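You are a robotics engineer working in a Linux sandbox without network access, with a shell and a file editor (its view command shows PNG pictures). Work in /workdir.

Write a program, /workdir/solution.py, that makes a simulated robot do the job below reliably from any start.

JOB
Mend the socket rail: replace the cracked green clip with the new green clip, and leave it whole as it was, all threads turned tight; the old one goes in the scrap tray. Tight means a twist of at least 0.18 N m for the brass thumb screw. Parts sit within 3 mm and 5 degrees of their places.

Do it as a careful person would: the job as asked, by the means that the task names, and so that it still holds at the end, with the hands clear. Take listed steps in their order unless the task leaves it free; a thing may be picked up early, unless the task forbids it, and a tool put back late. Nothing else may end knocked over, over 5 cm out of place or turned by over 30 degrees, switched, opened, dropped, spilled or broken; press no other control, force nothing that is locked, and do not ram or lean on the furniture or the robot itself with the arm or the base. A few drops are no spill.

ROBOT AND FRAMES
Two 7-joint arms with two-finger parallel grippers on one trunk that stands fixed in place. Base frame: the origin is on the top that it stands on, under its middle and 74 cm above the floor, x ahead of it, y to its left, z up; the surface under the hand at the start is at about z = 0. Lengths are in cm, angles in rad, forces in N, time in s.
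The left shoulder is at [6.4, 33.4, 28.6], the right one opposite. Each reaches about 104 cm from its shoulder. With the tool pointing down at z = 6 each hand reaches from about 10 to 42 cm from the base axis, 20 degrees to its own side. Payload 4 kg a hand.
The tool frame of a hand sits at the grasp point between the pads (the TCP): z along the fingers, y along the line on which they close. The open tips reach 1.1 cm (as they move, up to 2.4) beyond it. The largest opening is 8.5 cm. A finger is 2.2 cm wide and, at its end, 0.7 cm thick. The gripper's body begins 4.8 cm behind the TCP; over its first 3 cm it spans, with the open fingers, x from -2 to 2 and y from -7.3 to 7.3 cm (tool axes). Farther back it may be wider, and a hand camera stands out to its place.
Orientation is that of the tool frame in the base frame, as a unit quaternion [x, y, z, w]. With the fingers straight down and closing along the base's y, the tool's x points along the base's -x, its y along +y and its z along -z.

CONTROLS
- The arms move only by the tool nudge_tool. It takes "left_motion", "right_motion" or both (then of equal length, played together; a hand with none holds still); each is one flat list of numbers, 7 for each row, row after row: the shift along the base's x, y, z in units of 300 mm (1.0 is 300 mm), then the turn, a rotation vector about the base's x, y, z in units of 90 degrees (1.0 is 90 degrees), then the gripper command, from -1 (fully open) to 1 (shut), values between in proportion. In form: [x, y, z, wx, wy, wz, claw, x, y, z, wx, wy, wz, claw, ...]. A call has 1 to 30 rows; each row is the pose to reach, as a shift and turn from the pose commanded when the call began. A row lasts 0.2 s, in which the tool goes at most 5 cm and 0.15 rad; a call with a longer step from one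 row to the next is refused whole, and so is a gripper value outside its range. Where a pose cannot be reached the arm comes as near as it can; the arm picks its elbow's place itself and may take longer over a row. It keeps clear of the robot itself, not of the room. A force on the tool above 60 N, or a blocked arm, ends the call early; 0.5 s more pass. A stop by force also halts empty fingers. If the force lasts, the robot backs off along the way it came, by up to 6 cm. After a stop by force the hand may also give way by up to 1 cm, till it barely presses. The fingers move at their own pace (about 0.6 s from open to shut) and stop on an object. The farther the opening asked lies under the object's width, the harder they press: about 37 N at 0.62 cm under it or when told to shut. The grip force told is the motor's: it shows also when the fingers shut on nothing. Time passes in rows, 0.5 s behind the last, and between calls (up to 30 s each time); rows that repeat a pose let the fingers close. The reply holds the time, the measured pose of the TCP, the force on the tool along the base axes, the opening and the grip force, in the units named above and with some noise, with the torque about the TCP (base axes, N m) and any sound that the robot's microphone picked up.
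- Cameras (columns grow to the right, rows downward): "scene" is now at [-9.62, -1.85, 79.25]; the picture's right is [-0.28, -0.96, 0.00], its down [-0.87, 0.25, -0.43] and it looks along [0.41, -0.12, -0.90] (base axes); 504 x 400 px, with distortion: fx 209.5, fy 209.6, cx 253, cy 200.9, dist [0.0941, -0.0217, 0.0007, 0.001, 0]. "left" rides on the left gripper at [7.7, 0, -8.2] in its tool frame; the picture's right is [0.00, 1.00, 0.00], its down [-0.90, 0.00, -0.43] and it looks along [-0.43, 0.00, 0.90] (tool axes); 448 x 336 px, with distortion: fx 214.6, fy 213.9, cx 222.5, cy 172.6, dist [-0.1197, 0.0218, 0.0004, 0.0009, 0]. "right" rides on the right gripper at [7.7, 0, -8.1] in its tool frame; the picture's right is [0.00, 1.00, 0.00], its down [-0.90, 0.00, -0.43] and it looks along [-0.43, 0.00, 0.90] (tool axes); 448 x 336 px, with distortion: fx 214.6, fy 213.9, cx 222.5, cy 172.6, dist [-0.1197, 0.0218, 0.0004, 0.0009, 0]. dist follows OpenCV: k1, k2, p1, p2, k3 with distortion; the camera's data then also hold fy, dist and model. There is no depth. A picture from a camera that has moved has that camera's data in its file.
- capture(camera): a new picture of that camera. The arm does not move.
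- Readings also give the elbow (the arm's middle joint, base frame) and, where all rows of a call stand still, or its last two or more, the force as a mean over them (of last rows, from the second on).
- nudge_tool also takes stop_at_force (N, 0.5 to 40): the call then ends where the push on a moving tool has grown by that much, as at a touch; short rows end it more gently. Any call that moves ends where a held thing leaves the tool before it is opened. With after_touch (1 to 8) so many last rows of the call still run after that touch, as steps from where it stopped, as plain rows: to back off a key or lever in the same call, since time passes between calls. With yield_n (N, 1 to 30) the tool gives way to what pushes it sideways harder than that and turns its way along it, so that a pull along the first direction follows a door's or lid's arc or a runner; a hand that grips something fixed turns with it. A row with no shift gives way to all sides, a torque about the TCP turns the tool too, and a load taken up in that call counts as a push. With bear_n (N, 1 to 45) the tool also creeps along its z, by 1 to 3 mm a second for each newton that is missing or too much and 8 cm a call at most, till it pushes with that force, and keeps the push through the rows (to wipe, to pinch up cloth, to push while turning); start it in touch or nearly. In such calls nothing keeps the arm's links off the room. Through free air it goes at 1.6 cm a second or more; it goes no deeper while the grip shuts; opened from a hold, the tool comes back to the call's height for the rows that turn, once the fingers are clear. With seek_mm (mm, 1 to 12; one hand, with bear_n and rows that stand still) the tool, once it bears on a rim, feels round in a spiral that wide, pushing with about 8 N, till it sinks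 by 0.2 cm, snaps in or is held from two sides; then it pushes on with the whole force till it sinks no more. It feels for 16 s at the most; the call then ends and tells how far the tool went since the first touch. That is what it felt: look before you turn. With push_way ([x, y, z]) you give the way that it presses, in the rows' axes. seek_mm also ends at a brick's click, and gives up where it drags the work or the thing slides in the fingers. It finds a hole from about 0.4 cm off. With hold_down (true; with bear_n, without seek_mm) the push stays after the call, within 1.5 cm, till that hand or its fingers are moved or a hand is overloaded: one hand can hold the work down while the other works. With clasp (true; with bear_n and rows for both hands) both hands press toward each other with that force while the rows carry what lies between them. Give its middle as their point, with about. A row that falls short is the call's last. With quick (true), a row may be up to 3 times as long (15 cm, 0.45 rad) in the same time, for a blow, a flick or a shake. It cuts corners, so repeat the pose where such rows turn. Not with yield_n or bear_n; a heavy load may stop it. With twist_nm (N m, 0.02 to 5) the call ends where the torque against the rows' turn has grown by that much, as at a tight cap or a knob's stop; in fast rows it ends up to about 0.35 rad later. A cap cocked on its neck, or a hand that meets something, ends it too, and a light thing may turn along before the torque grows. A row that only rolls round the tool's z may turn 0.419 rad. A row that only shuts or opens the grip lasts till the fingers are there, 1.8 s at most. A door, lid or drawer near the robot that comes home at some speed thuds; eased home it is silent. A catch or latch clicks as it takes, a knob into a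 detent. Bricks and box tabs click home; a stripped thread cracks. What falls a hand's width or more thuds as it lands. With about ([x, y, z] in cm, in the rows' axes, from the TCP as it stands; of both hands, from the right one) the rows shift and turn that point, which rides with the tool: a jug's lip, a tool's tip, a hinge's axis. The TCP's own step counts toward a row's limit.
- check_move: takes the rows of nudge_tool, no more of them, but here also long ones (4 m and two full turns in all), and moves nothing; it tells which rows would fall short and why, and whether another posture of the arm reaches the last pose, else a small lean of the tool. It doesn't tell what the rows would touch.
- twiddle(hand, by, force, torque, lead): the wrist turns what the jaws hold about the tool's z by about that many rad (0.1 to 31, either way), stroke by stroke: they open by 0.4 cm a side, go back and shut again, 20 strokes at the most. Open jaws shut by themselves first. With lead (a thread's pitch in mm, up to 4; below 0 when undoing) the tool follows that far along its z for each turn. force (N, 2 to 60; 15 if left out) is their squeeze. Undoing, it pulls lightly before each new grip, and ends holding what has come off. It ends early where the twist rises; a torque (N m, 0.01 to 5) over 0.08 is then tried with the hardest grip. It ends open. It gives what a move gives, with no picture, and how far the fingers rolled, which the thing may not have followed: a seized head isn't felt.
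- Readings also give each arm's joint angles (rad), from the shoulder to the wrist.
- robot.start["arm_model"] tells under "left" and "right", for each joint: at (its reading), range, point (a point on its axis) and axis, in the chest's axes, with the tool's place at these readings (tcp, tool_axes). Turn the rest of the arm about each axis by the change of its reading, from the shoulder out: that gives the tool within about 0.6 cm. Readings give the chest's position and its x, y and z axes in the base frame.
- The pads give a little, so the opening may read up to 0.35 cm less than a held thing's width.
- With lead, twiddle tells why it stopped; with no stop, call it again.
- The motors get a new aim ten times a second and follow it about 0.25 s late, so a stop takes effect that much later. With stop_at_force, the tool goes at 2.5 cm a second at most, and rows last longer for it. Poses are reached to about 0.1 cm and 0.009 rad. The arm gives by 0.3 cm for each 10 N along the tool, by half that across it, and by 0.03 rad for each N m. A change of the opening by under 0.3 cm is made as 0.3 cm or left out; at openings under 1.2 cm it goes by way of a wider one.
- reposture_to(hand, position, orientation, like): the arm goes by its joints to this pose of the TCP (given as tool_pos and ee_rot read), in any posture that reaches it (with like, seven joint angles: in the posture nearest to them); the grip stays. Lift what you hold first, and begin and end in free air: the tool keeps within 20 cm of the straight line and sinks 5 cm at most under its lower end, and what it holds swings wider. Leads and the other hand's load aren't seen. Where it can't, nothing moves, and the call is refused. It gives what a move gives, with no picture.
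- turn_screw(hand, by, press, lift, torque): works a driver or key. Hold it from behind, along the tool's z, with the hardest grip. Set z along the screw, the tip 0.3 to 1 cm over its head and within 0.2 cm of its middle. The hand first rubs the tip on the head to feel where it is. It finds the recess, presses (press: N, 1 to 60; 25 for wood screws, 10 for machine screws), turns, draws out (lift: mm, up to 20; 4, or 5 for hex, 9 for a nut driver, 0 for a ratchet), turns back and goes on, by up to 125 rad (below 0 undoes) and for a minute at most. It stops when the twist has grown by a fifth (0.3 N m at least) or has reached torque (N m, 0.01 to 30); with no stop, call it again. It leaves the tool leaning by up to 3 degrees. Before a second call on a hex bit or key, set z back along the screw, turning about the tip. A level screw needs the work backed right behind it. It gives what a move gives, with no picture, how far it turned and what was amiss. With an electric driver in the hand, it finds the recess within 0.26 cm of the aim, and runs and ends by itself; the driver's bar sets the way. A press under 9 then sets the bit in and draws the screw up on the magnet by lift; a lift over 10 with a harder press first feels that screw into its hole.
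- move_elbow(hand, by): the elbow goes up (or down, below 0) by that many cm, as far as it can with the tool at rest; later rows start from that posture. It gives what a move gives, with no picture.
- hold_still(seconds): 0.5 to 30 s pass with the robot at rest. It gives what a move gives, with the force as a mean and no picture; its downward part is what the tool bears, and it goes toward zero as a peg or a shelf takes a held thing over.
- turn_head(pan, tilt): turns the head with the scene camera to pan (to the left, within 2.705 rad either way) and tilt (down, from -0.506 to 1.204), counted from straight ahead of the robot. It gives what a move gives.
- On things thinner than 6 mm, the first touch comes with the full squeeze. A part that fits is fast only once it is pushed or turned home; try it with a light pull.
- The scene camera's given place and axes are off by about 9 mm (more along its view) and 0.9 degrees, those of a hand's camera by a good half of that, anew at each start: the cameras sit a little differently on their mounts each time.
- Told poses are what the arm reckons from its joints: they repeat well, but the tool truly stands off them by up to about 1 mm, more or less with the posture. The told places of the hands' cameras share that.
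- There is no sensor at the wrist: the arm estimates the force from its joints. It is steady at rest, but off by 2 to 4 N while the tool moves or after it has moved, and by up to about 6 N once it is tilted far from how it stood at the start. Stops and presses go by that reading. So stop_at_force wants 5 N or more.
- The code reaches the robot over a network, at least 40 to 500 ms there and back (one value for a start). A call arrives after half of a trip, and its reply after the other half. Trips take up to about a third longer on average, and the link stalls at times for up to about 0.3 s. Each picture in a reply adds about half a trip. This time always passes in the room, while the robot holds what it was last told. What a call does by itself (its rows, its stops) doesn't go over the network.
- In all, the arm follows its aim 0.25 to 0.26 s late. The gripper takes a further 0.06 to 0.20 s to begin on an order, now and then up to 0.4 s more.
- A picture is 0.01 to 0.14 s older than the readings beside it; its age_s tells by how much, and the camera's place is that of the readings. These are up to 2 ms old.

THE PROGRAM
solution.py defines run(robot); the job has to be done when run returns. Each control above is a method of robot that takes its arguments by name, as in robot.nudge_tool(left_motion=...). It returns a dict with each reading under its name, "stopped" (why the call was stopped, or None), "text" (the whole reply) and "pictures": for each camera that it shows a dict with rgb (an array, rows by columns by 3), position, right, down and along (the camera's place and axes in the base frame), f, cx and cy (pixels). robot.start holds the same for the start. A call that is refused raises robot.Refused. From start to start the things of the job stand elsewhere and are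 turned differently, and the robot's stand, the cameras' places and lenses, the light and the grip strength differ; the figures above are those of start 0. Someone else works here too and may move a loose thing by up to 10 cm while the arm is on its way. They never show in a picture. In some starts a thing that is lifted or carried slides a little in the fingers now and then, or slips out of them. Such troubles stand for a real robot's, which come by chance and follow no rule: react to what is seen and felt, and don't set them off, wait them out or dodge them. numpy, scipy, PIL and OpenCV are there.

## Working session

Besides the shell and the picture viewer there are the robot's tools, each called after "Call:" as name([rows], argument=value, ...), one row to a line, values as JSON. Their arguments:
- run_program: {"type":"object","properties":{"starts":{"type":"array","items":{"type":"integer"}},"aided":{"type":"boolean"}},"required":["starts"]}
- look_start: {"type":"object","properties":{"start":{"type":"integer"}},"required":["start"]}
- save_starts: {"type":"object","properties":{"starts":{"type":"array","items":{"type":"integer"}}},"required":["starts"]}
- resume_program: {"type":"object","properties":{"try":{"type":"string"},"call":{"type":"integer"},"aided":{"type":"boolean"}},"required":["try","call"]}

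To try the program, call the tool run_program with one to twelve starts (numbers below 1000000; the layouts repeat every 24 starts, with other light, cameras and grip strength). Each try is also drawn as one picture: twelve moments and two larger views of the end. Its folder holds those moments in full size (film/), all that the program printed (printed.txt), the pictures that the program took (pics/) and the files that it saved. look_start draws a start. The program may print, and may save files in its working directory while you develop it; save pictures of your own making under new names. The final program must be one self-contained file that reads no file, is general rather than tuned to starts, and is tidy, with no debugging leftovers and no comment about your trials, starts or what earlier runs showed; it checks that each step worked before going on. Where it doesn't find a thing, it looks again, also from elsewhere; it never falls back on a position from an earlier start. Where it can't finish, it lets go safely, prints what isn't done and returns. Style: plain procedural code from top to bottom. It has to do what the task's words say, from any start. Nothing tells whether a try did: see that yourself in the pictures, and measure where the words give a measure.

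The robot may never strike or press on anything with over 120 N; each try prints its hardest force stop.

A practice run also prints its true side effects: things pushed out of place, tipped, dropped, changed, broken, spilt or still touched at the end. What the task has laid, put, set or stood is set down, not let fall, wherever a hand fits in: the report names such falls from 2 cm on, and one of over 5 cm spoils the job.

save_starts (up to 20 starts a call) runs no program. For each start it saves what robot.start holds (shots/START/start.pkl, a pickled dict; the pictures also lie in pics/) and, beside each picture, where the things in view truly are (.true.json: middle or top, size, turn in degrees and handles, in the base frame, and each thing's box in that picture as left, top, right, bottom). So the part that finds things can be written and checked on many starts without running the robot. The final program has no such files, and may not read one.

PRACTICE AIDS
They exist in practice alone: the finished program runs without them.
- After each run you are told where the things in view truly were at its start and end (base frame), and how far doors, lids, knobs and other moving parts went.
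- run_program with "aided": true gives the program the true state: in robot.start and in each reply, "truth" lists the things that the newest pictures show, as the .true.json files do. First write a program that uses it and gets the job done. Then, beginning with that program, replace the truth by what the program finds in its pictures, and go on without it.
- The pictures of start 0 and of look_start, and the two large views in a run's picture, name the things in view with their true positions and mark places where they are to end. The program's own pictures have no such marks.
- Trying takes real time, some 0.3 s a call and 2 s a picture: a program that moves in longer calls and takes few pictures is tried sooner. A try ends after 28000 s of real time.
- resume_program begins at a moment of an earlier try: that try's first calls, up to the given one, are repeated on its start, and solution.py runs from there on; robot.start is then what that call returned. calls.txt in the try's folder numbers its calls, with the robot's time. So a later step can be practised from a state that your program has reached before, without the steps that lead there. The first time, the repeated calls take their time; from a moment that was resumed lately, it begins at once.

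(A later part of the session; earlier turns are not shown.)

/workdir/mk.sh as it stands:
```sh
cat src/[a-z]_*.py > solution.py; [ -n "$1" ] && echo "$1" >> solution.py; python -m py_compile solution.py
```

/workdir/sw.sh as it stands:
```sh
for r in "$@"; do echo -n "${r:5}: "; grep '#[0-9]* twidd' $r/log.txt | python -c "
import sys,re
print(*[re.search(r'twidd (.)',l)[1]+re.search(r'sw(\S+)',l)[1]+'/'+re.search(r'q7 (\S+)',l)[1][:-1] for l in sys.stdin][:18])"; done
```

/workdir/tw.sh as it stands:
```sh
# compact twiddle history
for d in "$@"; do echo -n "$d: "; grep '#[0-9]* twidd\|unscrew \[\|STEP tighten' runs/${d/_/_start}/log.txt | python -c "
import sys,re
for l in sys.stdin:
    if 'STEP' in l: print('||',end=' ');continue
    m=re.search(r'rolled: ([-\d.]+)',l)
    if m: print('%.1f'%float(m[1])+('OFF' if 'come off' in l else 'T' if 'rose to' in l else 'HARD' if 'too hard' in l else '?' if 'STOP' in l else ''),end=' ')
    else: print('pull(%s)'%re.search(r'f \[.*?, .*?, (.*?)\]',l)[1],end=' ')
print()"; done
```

```bash
cd /workdir; grep -n "def twiddle" -A8 dev/fake.py; grep STEP runs/024_start119/log.txt; bash mk.sh
```

```text
17:    def twiddle(s,hand,by,**k):
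18-        s.st[hand+'_gripper_width']=2.6 if by<0 else 3.4;s.st[hand+'_grip_force']=20*(by<0)
19-        if by<0:s.st[hand+'_tool_pos']=s.st[hand+'_tool_pos']+[0,0,.9]
20-        return dict(s.st,stopped='come off' if by<0 else 'torque',**{'fingers rolled':31*(by>20)})
21-    def capture(s,camera):return s.start
22-def capture(w,c):return SimpleNamespace(eye=np.eye(4),camera=c)
23-def calibrate(*a):return True
24-def tint(*a):return np.zeros((2,2))
25-def project(v,P):return P[...,:2]*0
   0.0 STEP find the things call 0
  48.5 STEP undo the thumb screw call 29
 257.4 STEP set the end stop aside call 52
 280.9 STEP slide the clips off call 67
 341.8 STEP fetch the new clip call 100
 386.3 STEP move the socket to the new clip call 121
 408.5 STEP scrap the cracked clip call 136
 444.3 STEP slide the clips on call 155
 527.7 STEP put the end stop back call 204
 548.5 STEP tighten the thumb screw call 220
 746.3 STEP check the rail call 239
 752.8 STEP take the hands clear call 244
```

Call:
resume_program(try="024_start119", call=121, aided=true)

```text
start 119: the program ran to its end; ended at 386 s after 0 calls; force stops 0; side effects: none; picture: runs/028_start119/film.png
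truly, at the start (base frame, cm): socket rail board middle [31.8, -24.2, 1.9], turned -53.0 degrees; red clip middle [22.1, -11.4, 3.6], turned -53.0 degrees; red-banded socket middle [22.1, -11.4, 5.6], turned -53.0 degrees; white clip middle [24.4, -14.5, 3.6], turned -53.0 degrees; white-banded socket middle [24.4, -14.5, 5.6], turned -53.0 degrees; yellow clip middle [26.7, -17.5, 3.6], turned -53.0 degrees; yellow-banded socket middle [26.7, -17.5, 5.6], turned -53.0 degrees; green clip middle [-3.2, -28.0, 1.4], turned -19.0 degrees; green-banded socket middle [29.0, -20.5, 5.6], turned -53.0 degrees; orange clip middle [31.3, -23.6, 3.6], turned -53.0 degrees; orange-banded socket middle [31.3, -23.6, 5.6], turned -53.0 degrees; blue clip middle [33.6, -26.6, 3.6], turned -53.0 degrees; blue-banded socket middle [33.6, -26.6, 5.6], turned -53.0 degrees; end stop middle [36.3, -30.1, 3.0], turned -53.0 degrees; brass thumb screw middle [37.0, -31.0, 3.8], turned -53.0 degrees; cracked green clip middle [29.0, -20.5, 3.6], turned -53.0 degrees
truly, at the end (base frame, cm): socket rail board middle [31.8, -24.3, 1.9], turned -53.0 degrees; red clip middle [22.1, -11.4, 3.6], turned -53.0 degrees; red-banded socket middle [22.1, -11.4, 5.6], turned -53.0 degrees; white clip middle [24.4, -14.5, 3.6], turned -53.0 degrees; white-banded socket middle [24.4, -14.5, 5.6], turned -53.0 degrees; yellow clip middle [26.7, -17.5, 3.6], turned -53.0 degrees; yellow-banded socket middle [26.7, -17.5, 5.6], turned -53.0 degrees; green clip middle [44.2, -26.4, 1.4], turned -53.0 degrees; green-banded socket middle [37.8, -32.2, 5.6], turned -53.0 degrees; orange clip middle [40.5, -35.7, 3.6], turned -53.0 degrees; orange-banded socket middle [40.5, -35.7, 5.6], turned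 -53.0 degrees; end stop middle [49.6, -33.4, 0.8], turned -53.0 degrees; brass thumb screw middle [50.3, -34.3, 2.2], turned -6.0 degrees; cracked green clip middle [37.7, -32.2, 3.6], turned -53.0 degrees; socket rail leaflet middle [55.9, -17.4, 13.3], turned -40.0 degrees; scrap tray middle [48.4, -54.8, 1.3], turned -45.0 degrees
 sliding and not can_carry(w, hand, name, grasp, widths[g], goals()[goal]):
                                               ~~~~~~~~~^^^^^^^^^^^^^^^^^^^^^^^^^^^^^^^^^^^^^^^^^^^^^^^^
  File "solution.py", line 794, in can_carry
    return route(held, hand, above(w, name, where(w, name)) @ grasp, above(w, name, goal) @ grasp, width) is not None
           ~~~~~^^^^^^^^^^^^^^^^^^^^^^^^^^^^^^^^^^^^^^^^^^^^^^^^^^^^^^^^^^^^^^^^^^^^^^^^^^^^^^^^^^^^^^^^^
  File "solution.py", line 1258, in wrapped
    r = f(w, *a, **k)
  File "solution.py", line 560, in route
    balls = np.vstack([hand_balls(opening), load_balls(w, hand)])
                                            ~~~~~~~~~~^^^^^^^^^
  File "solution.py", line 479, in load_balls
    points = [point for name in riders(w, hand) for solid in SHAPES[name]
                                                             ~~~~~~^^^^^^
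KeyError: 'recess'
```

```bash
cd /workdir; rm runs/026_start119/state*.pkl runs/028_start119/state*.pkl; sed -i "s/return dict(s.st,stopped='come off' if by<0 else 'torque',\*\*{'fingers rolled':31\*(by>20)})/s.thr=getattr(s,'thr',0);d=max(min(by,31-s.thr),0);s.thr+=d;return dict(s.st,stopped='come off' if by<0 else 'torque' if d<by else None,**{'fingers rolled':d})/" dev/fake.py; python dev/fake.py 0
```

```text
0 The socket rail is mended.
    scr:L0/0 sto:L0/0 (z4>15,9) blu:L0/0 ora:L0/0 cra:L0/0 new:L0/0 (z7>6,9) gre:L0/0 (z6>6,9) cra:L0/34 (z7>35,11) new:L0/0 (z5>10,0) new:L0/0 ora:L0/0 blu:L0/0 sto:L0/0 (z4>13,-0) scr:L0/0 sim 447 cpu 11
```

Call:
resume_program(try="024_start119", call=121, aided=true)

```text
start 119: the program ran to its end; ended at 762 s after 148 calls; force stops 0; side effects: none; picture: runs/029_start119/film.png
truly, at the start (base frame, cm): socket rail board middle [31.8, -24.2, 1.9], turned -53.0 degrees; red clip middle [22.1, -11.4, 3.6], turned -53.0 degrees; red-banded socket middle [22.1, -11.4, 5.6], turned -53.0 degrees; white clip middle [24.4, -14.5, 3.6], turned -53.0 degrees; white-banded socket middle [24.4, -14.5, 5.6], turned -53.0 degrees; yellow clip middle [26.7, -17.5, 3.6], turned -53.0 degrees; yellow-banded socket middle [26.7, -17.5, 5.6], turned -53.0 degrees; green clip middle [-3.2, -28.0, 1.4], turned -19.0 degrees; green-banded socket middle [29.0, -20.5, 5.6], turned -53.0 degrees; orange clip middle [31.3, -23.6, 3.6], turned -53.0 degrees; orange-banded socket middle [31.3, -23.6, 5.6], turned -53.0 degrees; blue clip middle [33.6, -26.6, 3.6], turned -53.0 degrees; blue-banded socket middle [33.6, -26.6, 5.6], turned -53.0 degrees; end stop middle [36.3, -30.1, 3.0], turned -53.0 degrees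; brass thumb screw middle [37.0, -31.0, 3.8], turned -53.0 degrees; cracked green clip middle [29.0, -20.5, 3.6], turned -53.0 degrees
truly, at the end (base frame, cm): socket rail board middle [31.7, -24.4, 1.9], turned -53.0 degrees; red clip middle [22.1, -11.5, 3.6], turned -53.0 degrees; red-banded socket middle [22.1, -11.5, 5.6], turned -53.0 degrees; white clip middle [24.4, -14.5, 3.6], turned -53.0 degrees; white-banded socket middle [24.4, -14.5, 5.6], turned -53.0 degrees; yellow clip middle [26.6, -17.6, 3.6], turned -53.0 degrees; yellow-banded socket middle [26.6, -17.6, 5.6], turned -53.0 degrees; green clip middle [28.9, -20.6, 3.6], turned -53.0 degrees; green-banded socket middle [28.9, -20.6, 5.6], turned -52.0 degrees; orange clip middle [31.1, -23.7, 3.6], turned -53.0 degrees; orange-banded socket middle [31.1, -23.7, 5.6], turned -53.0 degrees; blue clip middle [33.5, -26.9, 3.6], turned -53.0 degrees; blue-banded socket middle [33.6, -26.8, 5.6], turned -54.0 degrees; end stop middle [36.1, -30.4, 3.0], turned -53.0 degrees; brass thumb screw middle [36.7, -31.2, 3.8], turned -23.0 degrees; cracked green clip middle [47.9, -55.0, 1.8], turned 16.0 degrees
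The socket rail is mended.
```

```bash
cd /workdir; ls runs | tail -4; bash tw.sh 029_119; bash sw.sh runs/029_start119; grep -v '#' runs/029_start119/log.txt | grep -c .; grep 'lower\|NOTHELD\|SHORT\|MISS' runs/029_start119/log.txt | cut -c1-170; rm -rf dev/src_029; cp -r src dev/src_029; bash mk.sh; ls runs/029_start119
```

```text
027_start256
027_start260
028_start119
029_start119
029_119: || 2.0 12.0 12.0 4.3T 0.0T 
029_start119: r29/-2.9 r14/-1.4 r12/-1.1 r23/-1.9 r-5/0.4
79
 405.2    #14 nudge r lower/settle [44.26, -26.35, 7.48] f [1.1, 2.8, -2.8] w 2.23 33.8 sw-7 q7 1.10  
 408.0    #15 nudge r set_down/lower [44.22, -26.32, 5.19] f [2.7, -0.1, -0.2] w 2.23 33.7 sw-7 q7 1.08  
 443.9    #39 nudge r lower/settle [48.29, -54.84, 6.62] f [0.6, 2.0, -1.2] w 3.41 40.4 sw9 q7 -2.17  
 447.7    #40 nudge r set_down/lower [48.17, -54.91, 3.02] f [-0.7, -0.1, 2.1] w 3.41 39.9 sw9 q7 -2.13  
 470.3    #57 nudge r lower/settle [37.59, -32.07, 5.83] f [0.7, 0.1, -0.5] w 3.41 33.3 sw-7 q7 -1.19  
 472.0    #58 nudge r set_down/lower [37.64, -32.06, 4.73] f [-0.6, 0.9, 0.9] w 3.41 32.4 sw-6 q7 -1.20  
 554.5    #109 nudge r set_down/lower [39.29, -34.33, 4.78] f [-0.6, 1.6, -0.6] w 3.41 32.7 sw-0 q7 -0.82  
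calls.txt
film
film.png
log.txt
pics
printed.txt
solution.py
state0.pkl
state113.pkl
state140.pkl
state145.pkl
state18.pkl
state43.pkl
state96.pkl
v
```

View /workdir/runs/029_start119/film.png

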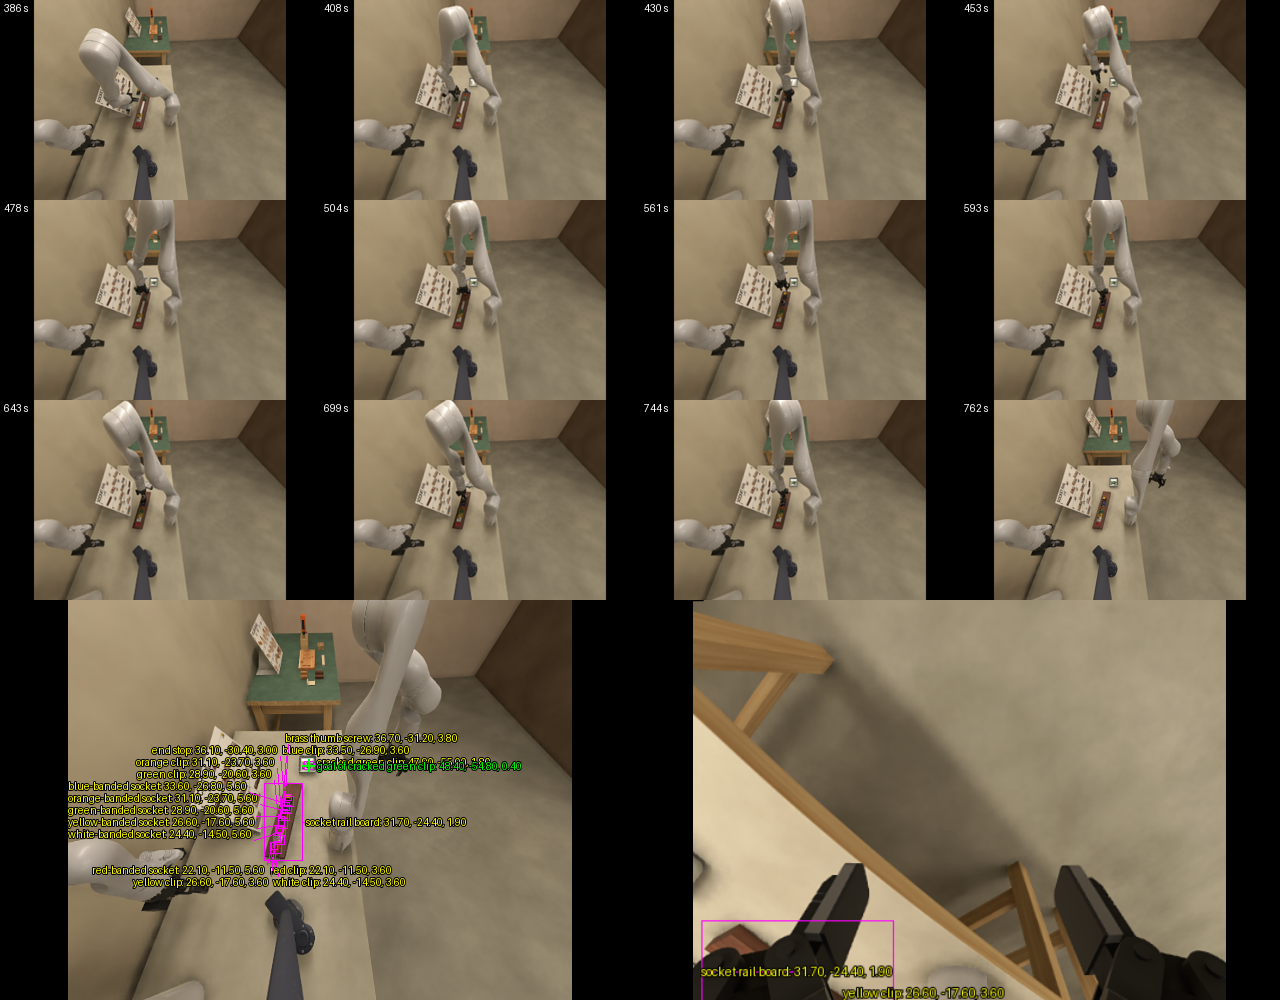

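Call:
run_program(starts=[360,361,362,363,368,369,370,372,373,375,376,380], aided=true)

```text
start 360: the program ran to its end; ended at 896 s after 299 calls; force stops 0; side effects: none; picture: runs/030_start360/film.png
truly, at the start (base frame, cm): socket rail board middle [19.7, -17.6, 1.9], turned -72.0 degrees; red clip middle [14.6, -2.3, 3.6], turned -72.0 degrees; red-banded socket middle [14.6, -2.3, 5.6], turned -72.0 degrees; white clip middle [15.8, -5.9, 3.6], turned -72.0 degrees; white-banded socket middle [15.8, -5.9, 5.6], turned -72.0 degrees; yellow clip middle [17.0, -9.5, 3.6], turned -72.0 degrees; yellow-banded socket middle [17.0, -9.5, 5.6], turned -72.0 degrees; green clip middle [-3.0, -17.8, 1.4], turned -61.0 degrees; green-banded socket middle [18.2, -13.2, 5.6], turned -72.0 degrees; orange clip middle [19.4, -16.8, 3.6], turned -72.0 degrees; orange-banded socket middle [19.4, -16.8, 5.6], turned -72.0 degrees; blue clip middle [20.6, -20.4, 3.6], turned -72.0 degrees; blue-banded socket middle [20.6, -20.4, 5.6], turned -72.0 degrees; end stop middle [22.0, -24.6, 3.0], turned -72.0 degrees; brass thumb screw middle [22.3, -25.7, 3.8], turned -72.0 degrees; cracked green clip middle [18.2, -13.2, 3.6], turned -72.0 degrees
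truly, at the end (base frame, cm): socket rail board middle [19.7, -17.6, 1.9], turned -72.0 degrees; red clip middle [14.6, -2.3, 3.6], turned -72.0 degrees; red-banded socket middle [14.6, -2.3, 5.6], turned -72.0 degrees; white clip middle [15.8, -5.9, 3.6], turned -72.0 degrees; white-banded socket middle [15.8, -5.9, 5.6], turned -72.0 degrees; yellow clip middle [17.0, -9.5, 3.6], turned -72.0 degrees; yellow-banded socket middle [17.0, -9.5, 5.6], turned -72.0 degrees; green clip middle [18.2, -13.2, 3.6], turned -71.0 degrees; green-banded socket middle [18.3, -13.3, 5.6], turned -66.0 degrees; orange clip middle [19.4, -16.9, 3.6], turned -72.0 degrees; orange-banded socket middle [19.4, -16.9, 5.6], turned -72.0 degrees; blue clip middle [20.6, -20.5, 3.6], turned -72.0 degrees; blue-banded socket middle [20.6, -20.5, 5.6], turned -72.0 degrees; end stop middle [22.1, -24.6, 3.0], turned -72.0 degrees; brass thumb screw middle [22.4, -25.6, 3.8], turned 49.0 degrees; cracked green clip middle [41.4, -47.7, 1.8], turned -75.0 degrees
The socket rail is mended.

start 361: the program ran to its end; ended at 820 s after 318 calls; force stops 0; side effects: none; picture: runs/030_start361/film.png
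truly, at the start (base frame, cm): socket rail board middle [33.3, -25.6, 1.9], turned -52.0 degrees; red clip middle [23.4, -12.9, 3.6], turned -52.0 degrees; red-banded socket middle [23.4, -12.9, 5.6], turned -52.0 degrees; white clip middle [25.7, -15.9, 3.6], turned -52.0 degrees; white-banded socket middle [25.7, -15.9, 5.6], turned -52.0 degrees; yellow clip middle [28.1, -18.9, 3.6], turned -52.0 degrees; yellow-banded socket middle [28.1, -18.9, 5.6], turned -52.0 degrees; green clip middle [2.4, -15.3, 1.4], turned -12.0 degrees; green-banded socket middle [30.4, -21.9, 5.6], turned -52.0 degrees; orange clip middle [32.8, -24.9, 3.6], turned -52.0 degrees; orange-banded socket middle [32.8, -24.9, 5.6], turned -52.0 degrees; blue clip middle [35.2, -27.9, 3.6], turned -52.0 degrees; blue-banded socket middle [35.2, -27.9, 5.6], turned -52.0 degrees; end stop middle [37.9, -31.4, 3.0], turned -52.0 degrees; brass thumb screw middle [38.6, -32.2, 3.8], turned -52.0 degrees; cracked green clip middle [30.4, -21.9, 3.6], turned -52.0 degrees
truly, at the end (base frame, cm): socket rail board middle [33.2, -25.3, 1.9], turned -52.0 degrees; red clip middle [23.4, -12.6, 3.6], turned -52.0 degrees; red-banded socket middle [23.3, -12.6, 5.6], turned -51.0 degrees; white clip middle [25.7, -15.6, 3.6], turned -52.0 degrees; white-banded socket middle [25.7, -15.6, 5.6], turned -49.0 degrees; yellow clip middle [28.0, -18.6, 3.6], turned -52.0 degrees; yellow-banded socket middle [28.0, -18.6, 5.6], turned -49.0 degrees; green clip middle [30.3, -21.6, 3.6], turned -52.0 degrees; green-banded socket middle [30.3, -21.6, 5.6], turned -48.0 degrees; orange clip middle [32.7, -24.6, 3.6], turned -52.0 degrees; orange-banded socket middle [32.6, -24.7, 5.6], turned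 -53.0 degrees; blue-banded socket middle [34.9, -27.7, 5.6], turned -49.0 degrees; end stop middle [37.8, -31.1, 3.0], turned -53.0 degrees; brass thumb screw middle [38.4, -32.0, 3.8], turned 85.0 degrees; cracked green clip middle [48.7, -55.0, 1.8], turned -45.0 degrees; scrap tray top [48.4, -54.8, 0.4], turned -45.0 degrees
The socket rail is mended.

start 362: the program ran to its end; ended at 875 s after 290 calls; force stops 0; side effects: none; picture: runs/030_start362/film.png
truly, at the start (base frame, cm): socket rail board middle [32.1, -28.4, 1.9], turned -43.0 degrees; red clip middle [20.3, -17.5, 3.6], turned -43.0 degrees; red-banded socket middle [20.3, -17.5, 5.6], turned -43.0 degrees; white clip middle [23.1, -20.0, 3.6], turned -43.0 degrees; white-banded socket middle [23.1, -20.0, 5.6], turned -43.0 degrees; yellow clip middle [25.9, -22.6, 3.6], turned -43.0 degrees; yellow-banded socket middle [25.9, -22.6, 5.6], turned -43.0 degrees; green clip middle [6.7, -13.7, 1.4], turned -65.0 degrees; green-banded socket middle [28.7, -25.2, 5.6], turned -43.0 degrees; orange clip middle [31.5, -27.8, 3.6], turned -43.0 degrees; orange-banded socket middle [31.5, -27.8, 5.6], turned -43.0 degrees; blue clip middle [34.3, -30.4, 3.6], turned -43.0 degrees; blue-banded socket middle [34.3, -30.4, 5.6], turned -43.0 degrees; end stop middle [37.5, -33.4, 3.0], turned -43.0 degrees; brass thumb screw middle [38.3, -34.2, 3.8], turned -43.0 degrees; cracked green clip middle [28.7, -25.2, 3.6], turned -43.0 degrees
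truly, at the end (base frame, cm): socket rail board middle [31.9, -28.5, 1.9], turned -43.0 degrees; red clip middle [20.1, -17.5, 3.6], turned -43.0 degrees; red-banded socket middle [20.1, -17.6, 5.6], turned -43.0 degrees; white clip middle [22.9, -20.1, 3.6], turned -43.0 degrees; white-banded socket middle [22.9, -20.1, 5.6], turned -43.0 degrees; yellow clip middle [25.7, -22.7, 3.6], turned -43.0 degrees; yellow-banded socket middle [25.7, -22.7, 5.6], turned -43.0 degrees; green clip middle [28.4, -25.3, 3.6], turned -43.0 degrees; green-banded socket middle [28.4, -25.3, 5.6], turned -43.0 degrees; orange clip middle [31.2, -27.9, 3.6], turned -43.0 degrees; orange-banded socket middle [31.2, -27.9, 5.6], turned -43.0 degrees; blue clip middle [34.0, -30.5, 3.6], turned -43.0 degrees; blue-banded socket middle [34.0, -30.5, 5.6], turned -42.0 degrees; end stop middle [37.3, -33.5, 3.0], turned -43.0 degrees; brass thumb screw middle [38.1, -34.2, 3.8], turned 101.0 degrees; cracked green clip middle [48.6, -55.0, 1.8], turned -45.0 degrees
The socket rail is mended.

start 363: the program ran to its end; ended at 795 s after 286 calls; force stops 0; side effects: none; picture: runs/030_start363/film.png
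truly, at the start (base frame, cm): socket rail board middle [44.6, 30.9, 1.9], turned -117.0 degrees; red clip middle [51.9, 45.3, 3.6], turned -117.0 degrees; red-banded socket middle [51.9, 45.3, 5.6], turned -117.0 degrees; white clip middle [50.2, 41.9, 3.6], turned -117.0 degrees; white-banded socket middle [50.2, 41.9, 5.6], turned -117.0 degrees; yellow clip middle [48.4, 38.5, 3.6], turned -117.0 degrees; yellow-banded socket middle [48.4, 38.5, 5.6], turned -117.0 degrees; green clip middle [45.9, 56.2, 1.4], turned -147.0 degrees; green-banded socket middle [46.7, 35.1, 5.6], turned -117.0 degrees; orange clip middle [45.0, 31.7, 3.6], turned -117.0 degrees; orange-banded socket middle [45.0, 31.7, 5.6], turned -117.0 degrees; blue clip middle [43.3, 28.3, 3.6], turned -117.0 degrees; blue-banded socket middle [43.3, 28.3, 5.6], turned -117.0 degrees; end stop middle [41.2, 24.3, 3.0], turned -117.0 degrees; brass thumb screw middle [40.7, 23.3, 3.8], turned -117.0 degrees; cracked green clip middle [46.7, 35.1, 3.6], turned -117.0 degrees
truly, at the end (base frame, cm): socket rail board middle [44.5, 31.0, 1.9], turned -117.0 degrees; red clip middle [51.8, 45.3, 3.6], turned -117.0 degrees; red-banded socket middle [51.7, 45.3, 5.6], turned -117.0 degrees; white clip middle [50.0, 41.9, 3.6], turned -117.0 degrees; white-banded socket middle [50.0, 41.9, 5.6], turned -117.0 degrees; yellow clip middle [48.3, 38.5, 3.6], turned -117.0 degrees; yellow-banded socket middle [48.3, 38.5, 5.6], turned -117.0 degrees; green clip middle [46.5, 35.2, 3.6], turned -117.0 degrees; green-banded socket middle [46.5, 35.2, 5.6], turned -118.0 degrees; orange clip middle [44.8, 31.8, 3.6], turned -117.0 degrees; orange-banded socket middle [44.8, 31.8, 5.6], turned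 -117.0 degrees; blue clip middle [43.1, 28.3, 3.6], turned -117.0 degrees; blue-banded socket middle [43.0, 28.4, 5.6], turned -117.0 degrees; end stop middle [41.1, 24.3, 3.0], turned -117.0 degrees; brass thumb screw middle [40.6, 23.4, 3.8], turned 79.0 degrees; cracked green clip middle [16.5, 19.2, 1.8], turned -126.0 degrees
The socket rail is mended.

start 368: the program ran to its end; ended at 867 s after 383 calls; force stops 0; side effects: none; picture: runs/030_start368/film.png
truly, at the start (base frame, cm): socket rail board middle [30.0, 39.8, 1.9], turned -90.0 degrees; red clip middle [30.2, 55.9, 3.6], turned -90.0 degrees; red-banded socket middle [30.2, 55.9, 5.6], turned -90.0 degrees; white clip middle [30.1, 52.1, 3.6], turned -90.0 degrees; white-banded socket middle [30.1, 52.1, 5.6], turned -90.0 degrees; yellow clip middle [30.1, 48.3, 3.6], turned -90.0 degrees; yellow-banded socket middle [30.1, 48.3, 5.6], turned -90.0 degrees; green clip middle [5.9, 43.8, 1.4], turned -110.0 degrees; green-banded socket middle [30.1, 44.4, 5.6], turned -90.0 degrees; orange clip middle [30.0, 40.6, 3.6], turned -90.0 degrees; orange-banded socket middle [30.0, 40.6, 5.6], turned -90.0 degrees; blue clip middle [30.0, 36.8, 3.6], turned -90.0 degrees; blue-banded socket middle [30.0, 36.8, 5.6], turned -90.0 degrees; end stop middle [30.0, 32.4, 3.0], turned -90.0 degrees; brass thumb screw middle [29.9, 31.3, 3.8], turned -90.0 degrees; cracked green clip middle [30.1, 44.4, 3.6], turned -90.0 degrees
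truly, at the end (base frame, cm): socket rail board middle [30.1, 53.5, 1.9], turned -90.0 degrees; red clip middle [30.2, 69.4, 3.6], turned -90.0 degrees; white clip middle [30.2, 65.6, 3.6], turned -90.0 degrees; white-banded socket middle [30.2, 65.6, 5.6], turned -90.0 degrees; yellow clip middle [30.1, 61.8, 3.6], turned -90.0 degrees; yellow-banded socket middle [30.1, 61.8, 5.6], turned -90.0 degrees; green clip middle [29.7, 44.5, 3.4], turned -90.0 degrees; green-banded socket middle [19.1, 34.3, 1.1], turned -98.0 degrees; orange clip middle [30.2, 39.1, 3.6], turned -90.0 degrees; orange-banded socket middle [30.2, 39.1, 5.6], turned -90.0 degrees; blue clip middle [30.1, 35.1, 3.6], turned -90.0 degrees; blue-banded socket middle [30.1, 35.1, 5.6], turned -90.0 degrees; end stop middle [21.2, 21.8, 0.8], turned -91.0 degrees; brass thumb screw middle [21.2, 20.7, 2.2], turned 115.0 degrees; cracked green clip middle [14.9, -13.2, 1.8], turned 31.0 degrees; scrap tray top [15.5, -13.0, 0.4], turned -90.0 degrees
Stopped because the orange clip is nowhere to be seen. Not done: slide the clips on; put the end stop back; tighten the thumb screw; check the rail; take the hands clear

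start 369: the program ran to its end; ended at 835 s after 293 calls; force stops 0; side effects: none; picture: runs/030_start369/film.png
truly, at the start (base frame, cm): socket rail board middle [43.7, 34.0, 1.9], turned -129.0 degrees; red clip middle [53.9, 46.5, 3.6], turned -129.0 degrees; red-banded socket middle [53.9, 46.5, 5.6], turned -129.0 degrees; white clip middle [51.5, 43.5, 3.6], turned -129.0 degrees; white-banded socket middle [51.5, 43.5, 5.6], turned -129.0 degrees; yellow clip middle [49.1, 40.6, 3.6], turned -129.0 degrees; yellow-banded socket middle [49.1, 40.6, 5.6], turned -129.0 degrees; green clip middle [35.7, 48.2, 1.4], turned -137.0 degrees; green-banded socket middle [46.7, 37.6, 5.6], turned -129.0 degrees; orange clip middle [44.3, 34.7, 3.6], turned -129.0 degrees; orange-banded socket middle [44.3, 34.7, 5.6], turned -129.0 degrees; blue clip middle [41.8, 31.7, 3.6], turned -129.0 degrees; blue-banded socket middle [41.8, 31.7, 5.6], turned -129.0 degrees; end stop middle [39.0, 28.3, 3.0], turned -129.0 degrees; brass thumb screw middle [38.3, 27.4, 3.8], turned -129.0 degrees; cracked green clip middle [46.7, 37.6, 3.6], turned -129.0 degrees
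truly, at the end (base frame, cm): socket rail board middle [43.7, 33.9, 1.9], turned -129.0 degrees; red clip middle [53.9, 46.4, 3.6], turned -129.0 degrees; red-banded socket middle [53.9, 46.4, 5.6], turned -129.0 degrees; white clip middle [51.5, 43.4, 3.6], turned -129.0 degrees; white-banded socket middle [51.5, 43.4, 5.6], turned -129.0 degrees; yellow clip middle [49.1, 40.5, 3.6], turned -129.0 degrees; yellow-banded socket middle [49.1, 40.5, 5.6], turned -129.0 degrees; green clip middle [46.8, 37.5, 3.6], turned -129.0 degrees; green-banded socket middle [46.8, 37.6, 5.6], turned -129.0 degrees; orange clip middle [44.3, 34.6, 3.6], turned -129.0 degrees; orange-banded socket middle [44.4, 34.5, 5.6], turned -130.0 degrees; blue clip middle [41.9, 31.6, 3.6], turned -129.0 degrees; blue-banded socket middle [41.9, 31.6, 5.6], turned -130.0 degrees; end stop middle [39.1, 28.3, 3.0], turned -129.0 degrees; brass thumb screw middle [38.3, 27.4, 3.8], turned 59.0 degrees; cracked green clip middle [17.1, 16.1, 1.8], turned -45.0 degrees
The socket rail is mended.

start 370: the program ran to its end; ended at 796 s after 297 calls; force stops 0; side effects: none; picture: runs/030_start370/film.png
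truly, at the start (base frame, cm): socket rail board middle [30.8, -28.1, 1.9], turned -29.0 degrees; red clip middle [16.7, -20.3, 3.6], turned -29.0 degrees; red-banded socket middle [16.7, -20.3, 5.6], turned -29.0 degrees; white clip middle [20.1, -22.1, 3.6], turned -29.0 degrees; white-banded socket middle [20.1, -22.1, 5.6], turned -29.0 degrees; yellow clip middle [23.4, -24.0, 3.6], turned -29.0 degrees; yellow-banded socket middle [23.4, -24.0, 5.6], turned -29.0 degrees; green clip middle [1.9, -19.6, 1.4], turned -38.0 degrees; green-banded socket middle [26.7, -25.8, 5.6], turned -29.0 degrees; orange clip middle [30.1, -27.6, 3.6], turned -29.0 degrees; orange-banded socket middle [30.1, -27.6, 5.6], turned -29.0 degrees; blue clip middle [33.4, -29.5, 3.6], turned -29.0 degrees; blue-banded socket middle [33.4, -29.5, 5.6], turned -29.0 degrees; end stop middle [37.3, -31.6, 3.0], turned -29.0 degrees; brass thumb screw middle [38.3, -32.2, 3.8], turned -29.0 degrees; cracked green clip middle [26.7, -25.8, 3.6], turned -29.0 degrees
truly, at the end (base frame, cm): socket rail board middle [30.8, -28.0, 1.9], turned -29.0 degrees; red clip middle [16.7, -20.3, 3.6], turned -29.0 degrees; red-banded socket middle [16.7, -20.3, 5.6], turned -29.0 degrees; white clip middle [20.0, -22.1, 3.6], turned -29.0 degrees; white-banded socket middle [20.0, -22.1, 5.6], turned -29.0 degrees; yellow clip middle [23.4, -23.9, 3.6], turned -29.0 degrees; yellow-banded socket middle [23.4, -23.9, 5.6], turned -29.0 degrees; green clip middle [26.7, -25.8, 3.6], turned -29.0 degrees; green-banded socket middle [26.7, -25.8, 5.6], turned -30.0 degrees; orange clip middle [30.0, -27.6, 3.6], turned -29.0 degrees; orange-banded socket middle [30.1, -27.6, 5.6], turned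 -29.0 degrees; blue-banded socket middle [33.4, -29.5, 5.6], turned -29.0 degrees; end stop middle [37.3, -31.6, 3.0], turned -29.0 degrees; brass thumb screw middle [38.2, -32.1, 3.8], turned 102.0 degrees; cracked green clip middle [48.7, -55.1, 1.8], turned -45.0 degrees; scrap tray top [48.4, -54.8, 0.4], turned -45.0 degrees
The socket rail is mended.

start 372: the program ran to its end; ended at 925 s after 348 calls; force stops 0; side effects: none; picture: runs/030_start372/film.png
truly, at the start (base frame, cm): socket rail board middle [27.7, -26.8, 1.9], turned -76.0 degrees; red clip middle [23.8, -11.2, 3.6], turned -76.0 degrees; red-banded socket middle [23.8, -11.2, 5.6], turned -76.0 degrees; white clip middle [24.7, -14.8, 3.6], turned -76.0 degrees; white-banded socket middle [24.7, -14.8, 5.6], turned -76.0 degrees; yellow clip middle [25.6, -18.5, 3.6], turned -76.0 degrees; yellow-banded socket middle [25.6, -18.5, 5.6], turned -76.0 degrees; green clip middle [6.4, -9.0, 1.4], turned -67.0 degrees; green-banded socket middle [26.6, -22.2, 5.6], turned -76.0 degrees; orange clip middle [27.5, -25.9, 3.6], turned -76.0 degrees; orange-banded socket middle [27.5, -25.9, 5.6], turned -76.0 degrees; blue clip middle [28.5, -29.6, 3.6], turned -76.0 degrees; blue-banded socket middle [28.5, -29.6, 5.6], turned -76.0 degrees; end stop middle [29.6, -33.9, 3.0], turned -76.0 degrees; brass thumb screw middle [29.8, -35.0, 3.8], turned -76.0 degrees; cracked green clip middle [26.6, -22.2, 3.6], turned -76.0 degrees
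truly, at the end (base frame, cm): socket rail board middle [27.6, -26.8, 1.9], turned -76.0 degrees; red clip middle [23.8, -11.1, 3.6], turned -76.0 degrees; red-banded socket middle [23.8, -11.1, 5.6], turned -76.0 degrees; white clip middle [24.7, -14.8, 3.6], turned -76.0 degrees; white-banded socket middle [24.7, -14.8, 5.6], turned -76.0 degrees; yellow clip middle [25.6, -18.5, 3.6], turned -76.0 degrees; yellow-banded socket middle [25.6, -18.5, 5.6], turned -76.0 degrees; green clip middle [26.5, -22.2, 3.6], turned -76.0 degrees; green-banded socket middle [26.5, -22.2, 5.6], turned -78.0 degrees; orange clip middle [27.4, -25.9, 3.6], turned -76.0 degrees; orange-banded socket middle [27.4, -25.9, 5.6], turned -76.0 degrees; blue clip middle [28.2, -29.6, 3.6], turned -76.0 degrees; blue-banded socket middle [28.2, -29.6, 5.6], turned -76.0 degrees; end stop middle [29.3, -34.0, 3.0], turned -77.0 degrees; brass thumb screw middle [29.6, -35.0, 3.8], turned 71.0 degrees; cracked green clip middle [48.5, -55.1, 1.8], turned -45.0 degrees
The socket rail is mended.

start 373: the program ran to its end; ended at 957 s after 378 calls; force stops 0; side effects: none; picture: runs/030_start373/film.png
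truly, at the start (base frame, cm): socket rail board middle [35.3, 30.0, 1.9], turned -120.0 degrees; red clip middle [43.3, 44.1, 3.6], turned -120.0 degrees; red-banded socket middle [43.3, 44.1, 5.6], turned -120.0 degrees; white clip middle [41.4, 40.7, 3.6], turned -120.0 degrees; white-banded socket middle [41.4, 40.7, 5.6], turned -120.0 degrees; yellow clip middle [39.5, 37.4, 3.6], turned -120.0 degrees; yellow-banded socket middle [39.5, 37.4, 5.6], turned -120.0 degrees; green clip middle [22.6, 43.7, 1.4], turned -90.0 degrees; green-banded socket middle [37.6, 34.1, 5.6], turned -120.0 degrees; orange clip middle [35.8, 30.8, 3.6], turned -120.0 degrees; orange-banded socket middle [35.8, 30.8, 5.6], turned -120.0 degrees; blue clip middle [33.9, 27.5, 3.6], turned -120.0 degrees; blue-banded socket middle [33.9, 27.5, 5.6], turned -120.0 degrees; end stop middle [31.7, 23.6, 3.0], turned -120.0 degrees; brass thumb screw middle [31.2, 22.7, 3.8], turned -120.0 degrees; cracked green clip middle [37.6, 34.1, 3.6], turned -120.0 degrees
truly, at the end (base frame, cm): socket rail board middle [35.2, 30.1, 1.9], turned -120.0 degrees; red clip middle [43.2, 44.0, 3.6], turned -120.0 degrees; red-banded socket middle [43.1, 44.1, 5.6], turned -120.0 degrees; white clip middle [41.3, 40.7, 3.6], turned -120.0 degrees; white-banded socket middle [41.2, 40.7, 5.6], turned -120.0 degrees; yellow clip middle [39.4, 37.4, 3.6], turned -120.0 degrees; yellow-banded socket middle [39.4, 37.4, 5.6], turned -120.0 degrees; green clip middle [37.5, 34.1, 3.6], turned -120.0 degrees; green-banded socket middle [37.4, 34.2, 5.6], turned -120.0 degrees; orange clip middle [35.6, 30.8, 3.6], turned -120.0 degrees; orange-banded socket middle [35.6, 30.8, 5.6], turned -120.0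 degrees; blue clip middle [33.7, 27.5, 3.6], turned -119.0 degrees; blue-banded socket middle [33.7, 27.5, 5.6], turned -120.0 degrees; end stop middle [31.5, 23.6, 3.0], turned -120.0 degrees; brass thumb screw middle [31.0, 22.7, 3.8], turned 14.0 degrees; cracked green clip middle [14.3, 9.9, 1.8], turned -72.0 degrees
The socket rail is mended.

start 375: the program ran to its end; ended at 780 s after 282 calls; force stops 0; side effects: none; picture: runs/030_start375/film.png
truly, at the start (base frame, cm): socket rail board middle [23.3, 12.4, 1.9], turned -98.0 degrees; red clip middle [25.5, 28.4, 3.6], turned -98.0 degrees; red-banded socket middle [25.5, 28.4, 5.6], turned -98.0 degrees; white clip middle [25.0, 24.6, 3.6], turned -98.0 degrees; white-banded socket middle [25.0, 24.6, 5.6], turned -98.0 degrees; yellow clip middle [24.5, 20.8, 3.6], turned -98.0 degrees; yellow-banded socket middle [24.5, 20.8, 5.6], turned -98.0 degrees; green clip middle [8.5, 10.0, 1.4], turned -85.0 degrees; green-banded socket middle [23.9, 17.1, 5.6], turned -98.0 degrees; orange clip middle [23.4, 13.3, 3.6], turned -98.0 degrees; orange-banded socket middle [23.4, 13.3, 5.6], turned -98.0 degrees; blue clip middle [22.9, 9.5, 3.6], turned -98.0 degrees; blue-banded socket middle [22.9, 9.5, 5.6], turned -98.0 degrees; end stop middle [22.2, 5.1, 3.0], turned -98.0 degrees; brass thumb screw middle [22.1, 4.0, 3.8], turned -98.0 degrees; cracked green clip middle [23.9, 17.1, 3.6], turned -98.0 degrees
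truly, at the end (base frame, cm): socket rail board middle [23.1, 12.4, 1.9], turned -99.0 degrees; red clip middle [25.5, 28.3, 3.6], turned -99.0 degrees; red-banded socket middle [25.5, 28.4, 5.6], turned -99.0 degrees; white clip middle [24.9, 24.6, 3.6], turned -99.0 degrees; white-banded socket middle [24.9, 24.6, 5.6], turned -99.0 degrees; yellow clip middle [24.4, 20.8, 3.6], turned -99.0 degrees; yellow-banded socket middle [24.4, 20.8, 5.6], turned -99.0 degrees; green clip middle [23.8, 17.1, 3.6], turned -99.0 degrees; green-banded socket middle [23.7, 17.1, 5.6], turned -102.0 degrees; orange clip middle [23.2, 13.3, 3.6], turned -99.0 degrees; orange-banded socket middle [23.3, 13.3, 5.6], turned -99.0 degrees; blue clip middle [22.6, 9.6, 3.6], turned -99.0 degrees; blue-banded socket middle [22.6, 9.5, 5.6], turned -100.0 degrees; end stop middle [21.9, 5.1, 3.0], turned -101.0 degrees; brass thumb screw middle [21.8, 4.0, 3.8], turned 26.0 degrees; cracked green clip middle [16.1, -16.7, 1.8], turned -12.0 degrees
The socket rail is mended.

start 376: the program ran to its end; ended at 870 s after 298 calls; force stops 0; side effects: none; picture: runs/030_start376/film.png
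truly, at the start (base frame, cm): socket rail board middle [42.0, 34.3, 1.9], turned -133.0 degrees; red clip middle [52.9, 46.1, 3.6], turned -133.0 degrees; red-banded socket middle [52.9, 46.1, 5.6], turned -133.0 degrees; white clip middle [50.3, 43.3, 3.6], turned -133.0 degrees; white-banded socket middle [50.3, 43.3, 5.6], turned -133.0 degrees; yellow clip middle [47.7, 40.5, 3.6], turned -133.0 degrees; yellow-banded socket middle [47.7, 40.5, 5.6], turned -133.0 degrees; green clip middle [33.6, 51.3, 1.4], turned -142.0 degrees; green-banded socket middle [45.2, 37.8, 5.6], turned -133.0 degrees; orange clip middle [42.6, 35.0, 3.6], turned -133.0 degrees; orange-banded socket middle [42.6, 35.0, 5.6], turned -133.0 degrees; blue clip middle [40.0, 32.2, 3.6], turned -133.0 degrees; blue-banded socket middle [40.0, 32.2, 5.6], turned -133.0 degrees; end stop middle [36.9, 28.9, 3.0], turned -133.0 degrees; brass thumb screw middle [36.2, 28.1, 3.8], turned -133.0 degrees; cracked green clip middle [45.2, 37.8, 3.6], turned -133.0 degrees
truly, at the end (base frame, cm): socket rail board middle [41.9, 34.3, 1.9], turned -133.0 degrees; red clip middle [52.8, 46.1, 3.6], turned -133.0 degrees; red-banded socket middle [52.8, 46.1, 5.6], turned -133.0 degrees; white clip middle [50.2, 43.3, 3.6], turned -133.0 degrees; white-banded socket middle [50.2, 43.3, 5.6], turned -133.0 degrees; yellow clip middle [47.6, 40.5, 3.6], turned -133.0 degrees; yellow-banded socket middle [47.7, 40.5, 5.6], turned -133.0 degrees; green clip middle [45.0, 37.8, 3.6], turned -133.0 degrees; green-banded socket middle [45.0, 37.8, 5.6], turned -135.0 degrees; orange clip middle [42.5, 35.0, 3.6], turned -133.0 degrees; orange-banded socket middle [42.5, 34.9, 5.6], turned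 -132.0 degrees; blue clip middle [39.8, 32.2, 3.6], turned -133.0 degrees; blue-banded socket middle [39.9, 32.2, 5.6], turned -133.0 degrees; end stop middle [36.8, 28.9, 3.0], turned -132.0 degrees; brass thumb screw middle [36.1, 28.1, 3.8], turned -24.0 degrees; cracked green clip middle [17.7, 19.0, 1.8], turned -143.0 degrees
Stopped because the orange clip is not in its place. Not done: check the rail; take the hands clear

start 380: the program ran to its end; ended at 831 s after 293 calls; force stops 0; side effects: none; picture: runs/030_start380/film.png
truly, at the start (base frame, cm): socket rail board middle [23.4, -31.9, 1.9], turned -41.0 degrees; red clip middle [11.3, -21.3, 3.6], turned -41.0 degrees; red-banded socket middle [11.3, -21.3, 5.6], turned -41.0 degrees; white clip middle [14.1, -23.8, 3.6], turned -41.0 degrees; white-banded socket middle [14.1, -23.8, 5.6], turned -41.0 degrees; yellow clip middle [17.0, -26.3, 3.6], turned -41.0 degrees; yellow-banded socket middle [17.0, -26.3, 5.6], turned -41.0 degrees; green clip middle [-5.1, -23.0, 1.4], turned -24.0 degrees; green-banded socket middle [19.9, -28.8, 5.6], turned -41.0 degrees; orange clip middle [22.7, -31.3, 3.6], turned -41.0 degrees; orange-banded socket middle [22.7, -31.3, 5.6], turned -41.0 degrees; blue clip middle [25.6, -33.8, 3.6], turned -41.0 degrees; blue-banded socket middle [25.6, -33.8, 5.6], turned -41.0 degrees; end stop middle [28.9, -36.8, 3.0], turned -41.0 degrees; brass thumb screw middle [29.8, -37.5, 3.8], turned -41.0 degrees; cracked green clip middle [19.9, -28.8, 3.6], turned -41.0 degrees
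truly, at the end (base frame, cm): socket rail board middle [23.3, -31.8, 1.9], turned -41.0 degrees; red clip middle [11.2, -21.2, 3.6], turned -41.0 degrees; red-banded socket middle [11.2, -21.2, 5.6], turned -41.0 degrees; white clip middle [14.1, -23.7, 3.6], turned -41.0 degrees; white-banded socket middle [14.1, -23.7, 5.6], turned -41.0 degrees; yellow clip middle [16.9, -26.2, 3.6], turned -41.0 degrees; yellow-banded socket middle [16.9, -26.2, 5.6], turned -41.0 degrees; green clip middle [19.8, -28.6, 3.6], turned -41.0 degrees; green-banded socket middle [19.9, -28.6, 5.6], turned -41.0 degrees; orange clip middle [22.7, -31.2, 3.6], turned -41.0 degrees; orange-banded socket middle [22.7, -31.2, 5.6], turned -41.0 degrees; blue clip middle [25.5, -33.6, 3.6], turned -41.0 degrees; blue-banded socket middle [25.5, -33.7, 5.6], turned -41.0 degrees; end stop middle [28.9, -36.7, 3.0], turned -41.0 degrees; brass thumb screw middle [29.7, -37.4, 3.8], turned 112.0 degrees; cracked green clip middle [48.7, -55.0, 1.8], turned -45.0 degrees
The socket rail is mended.
```

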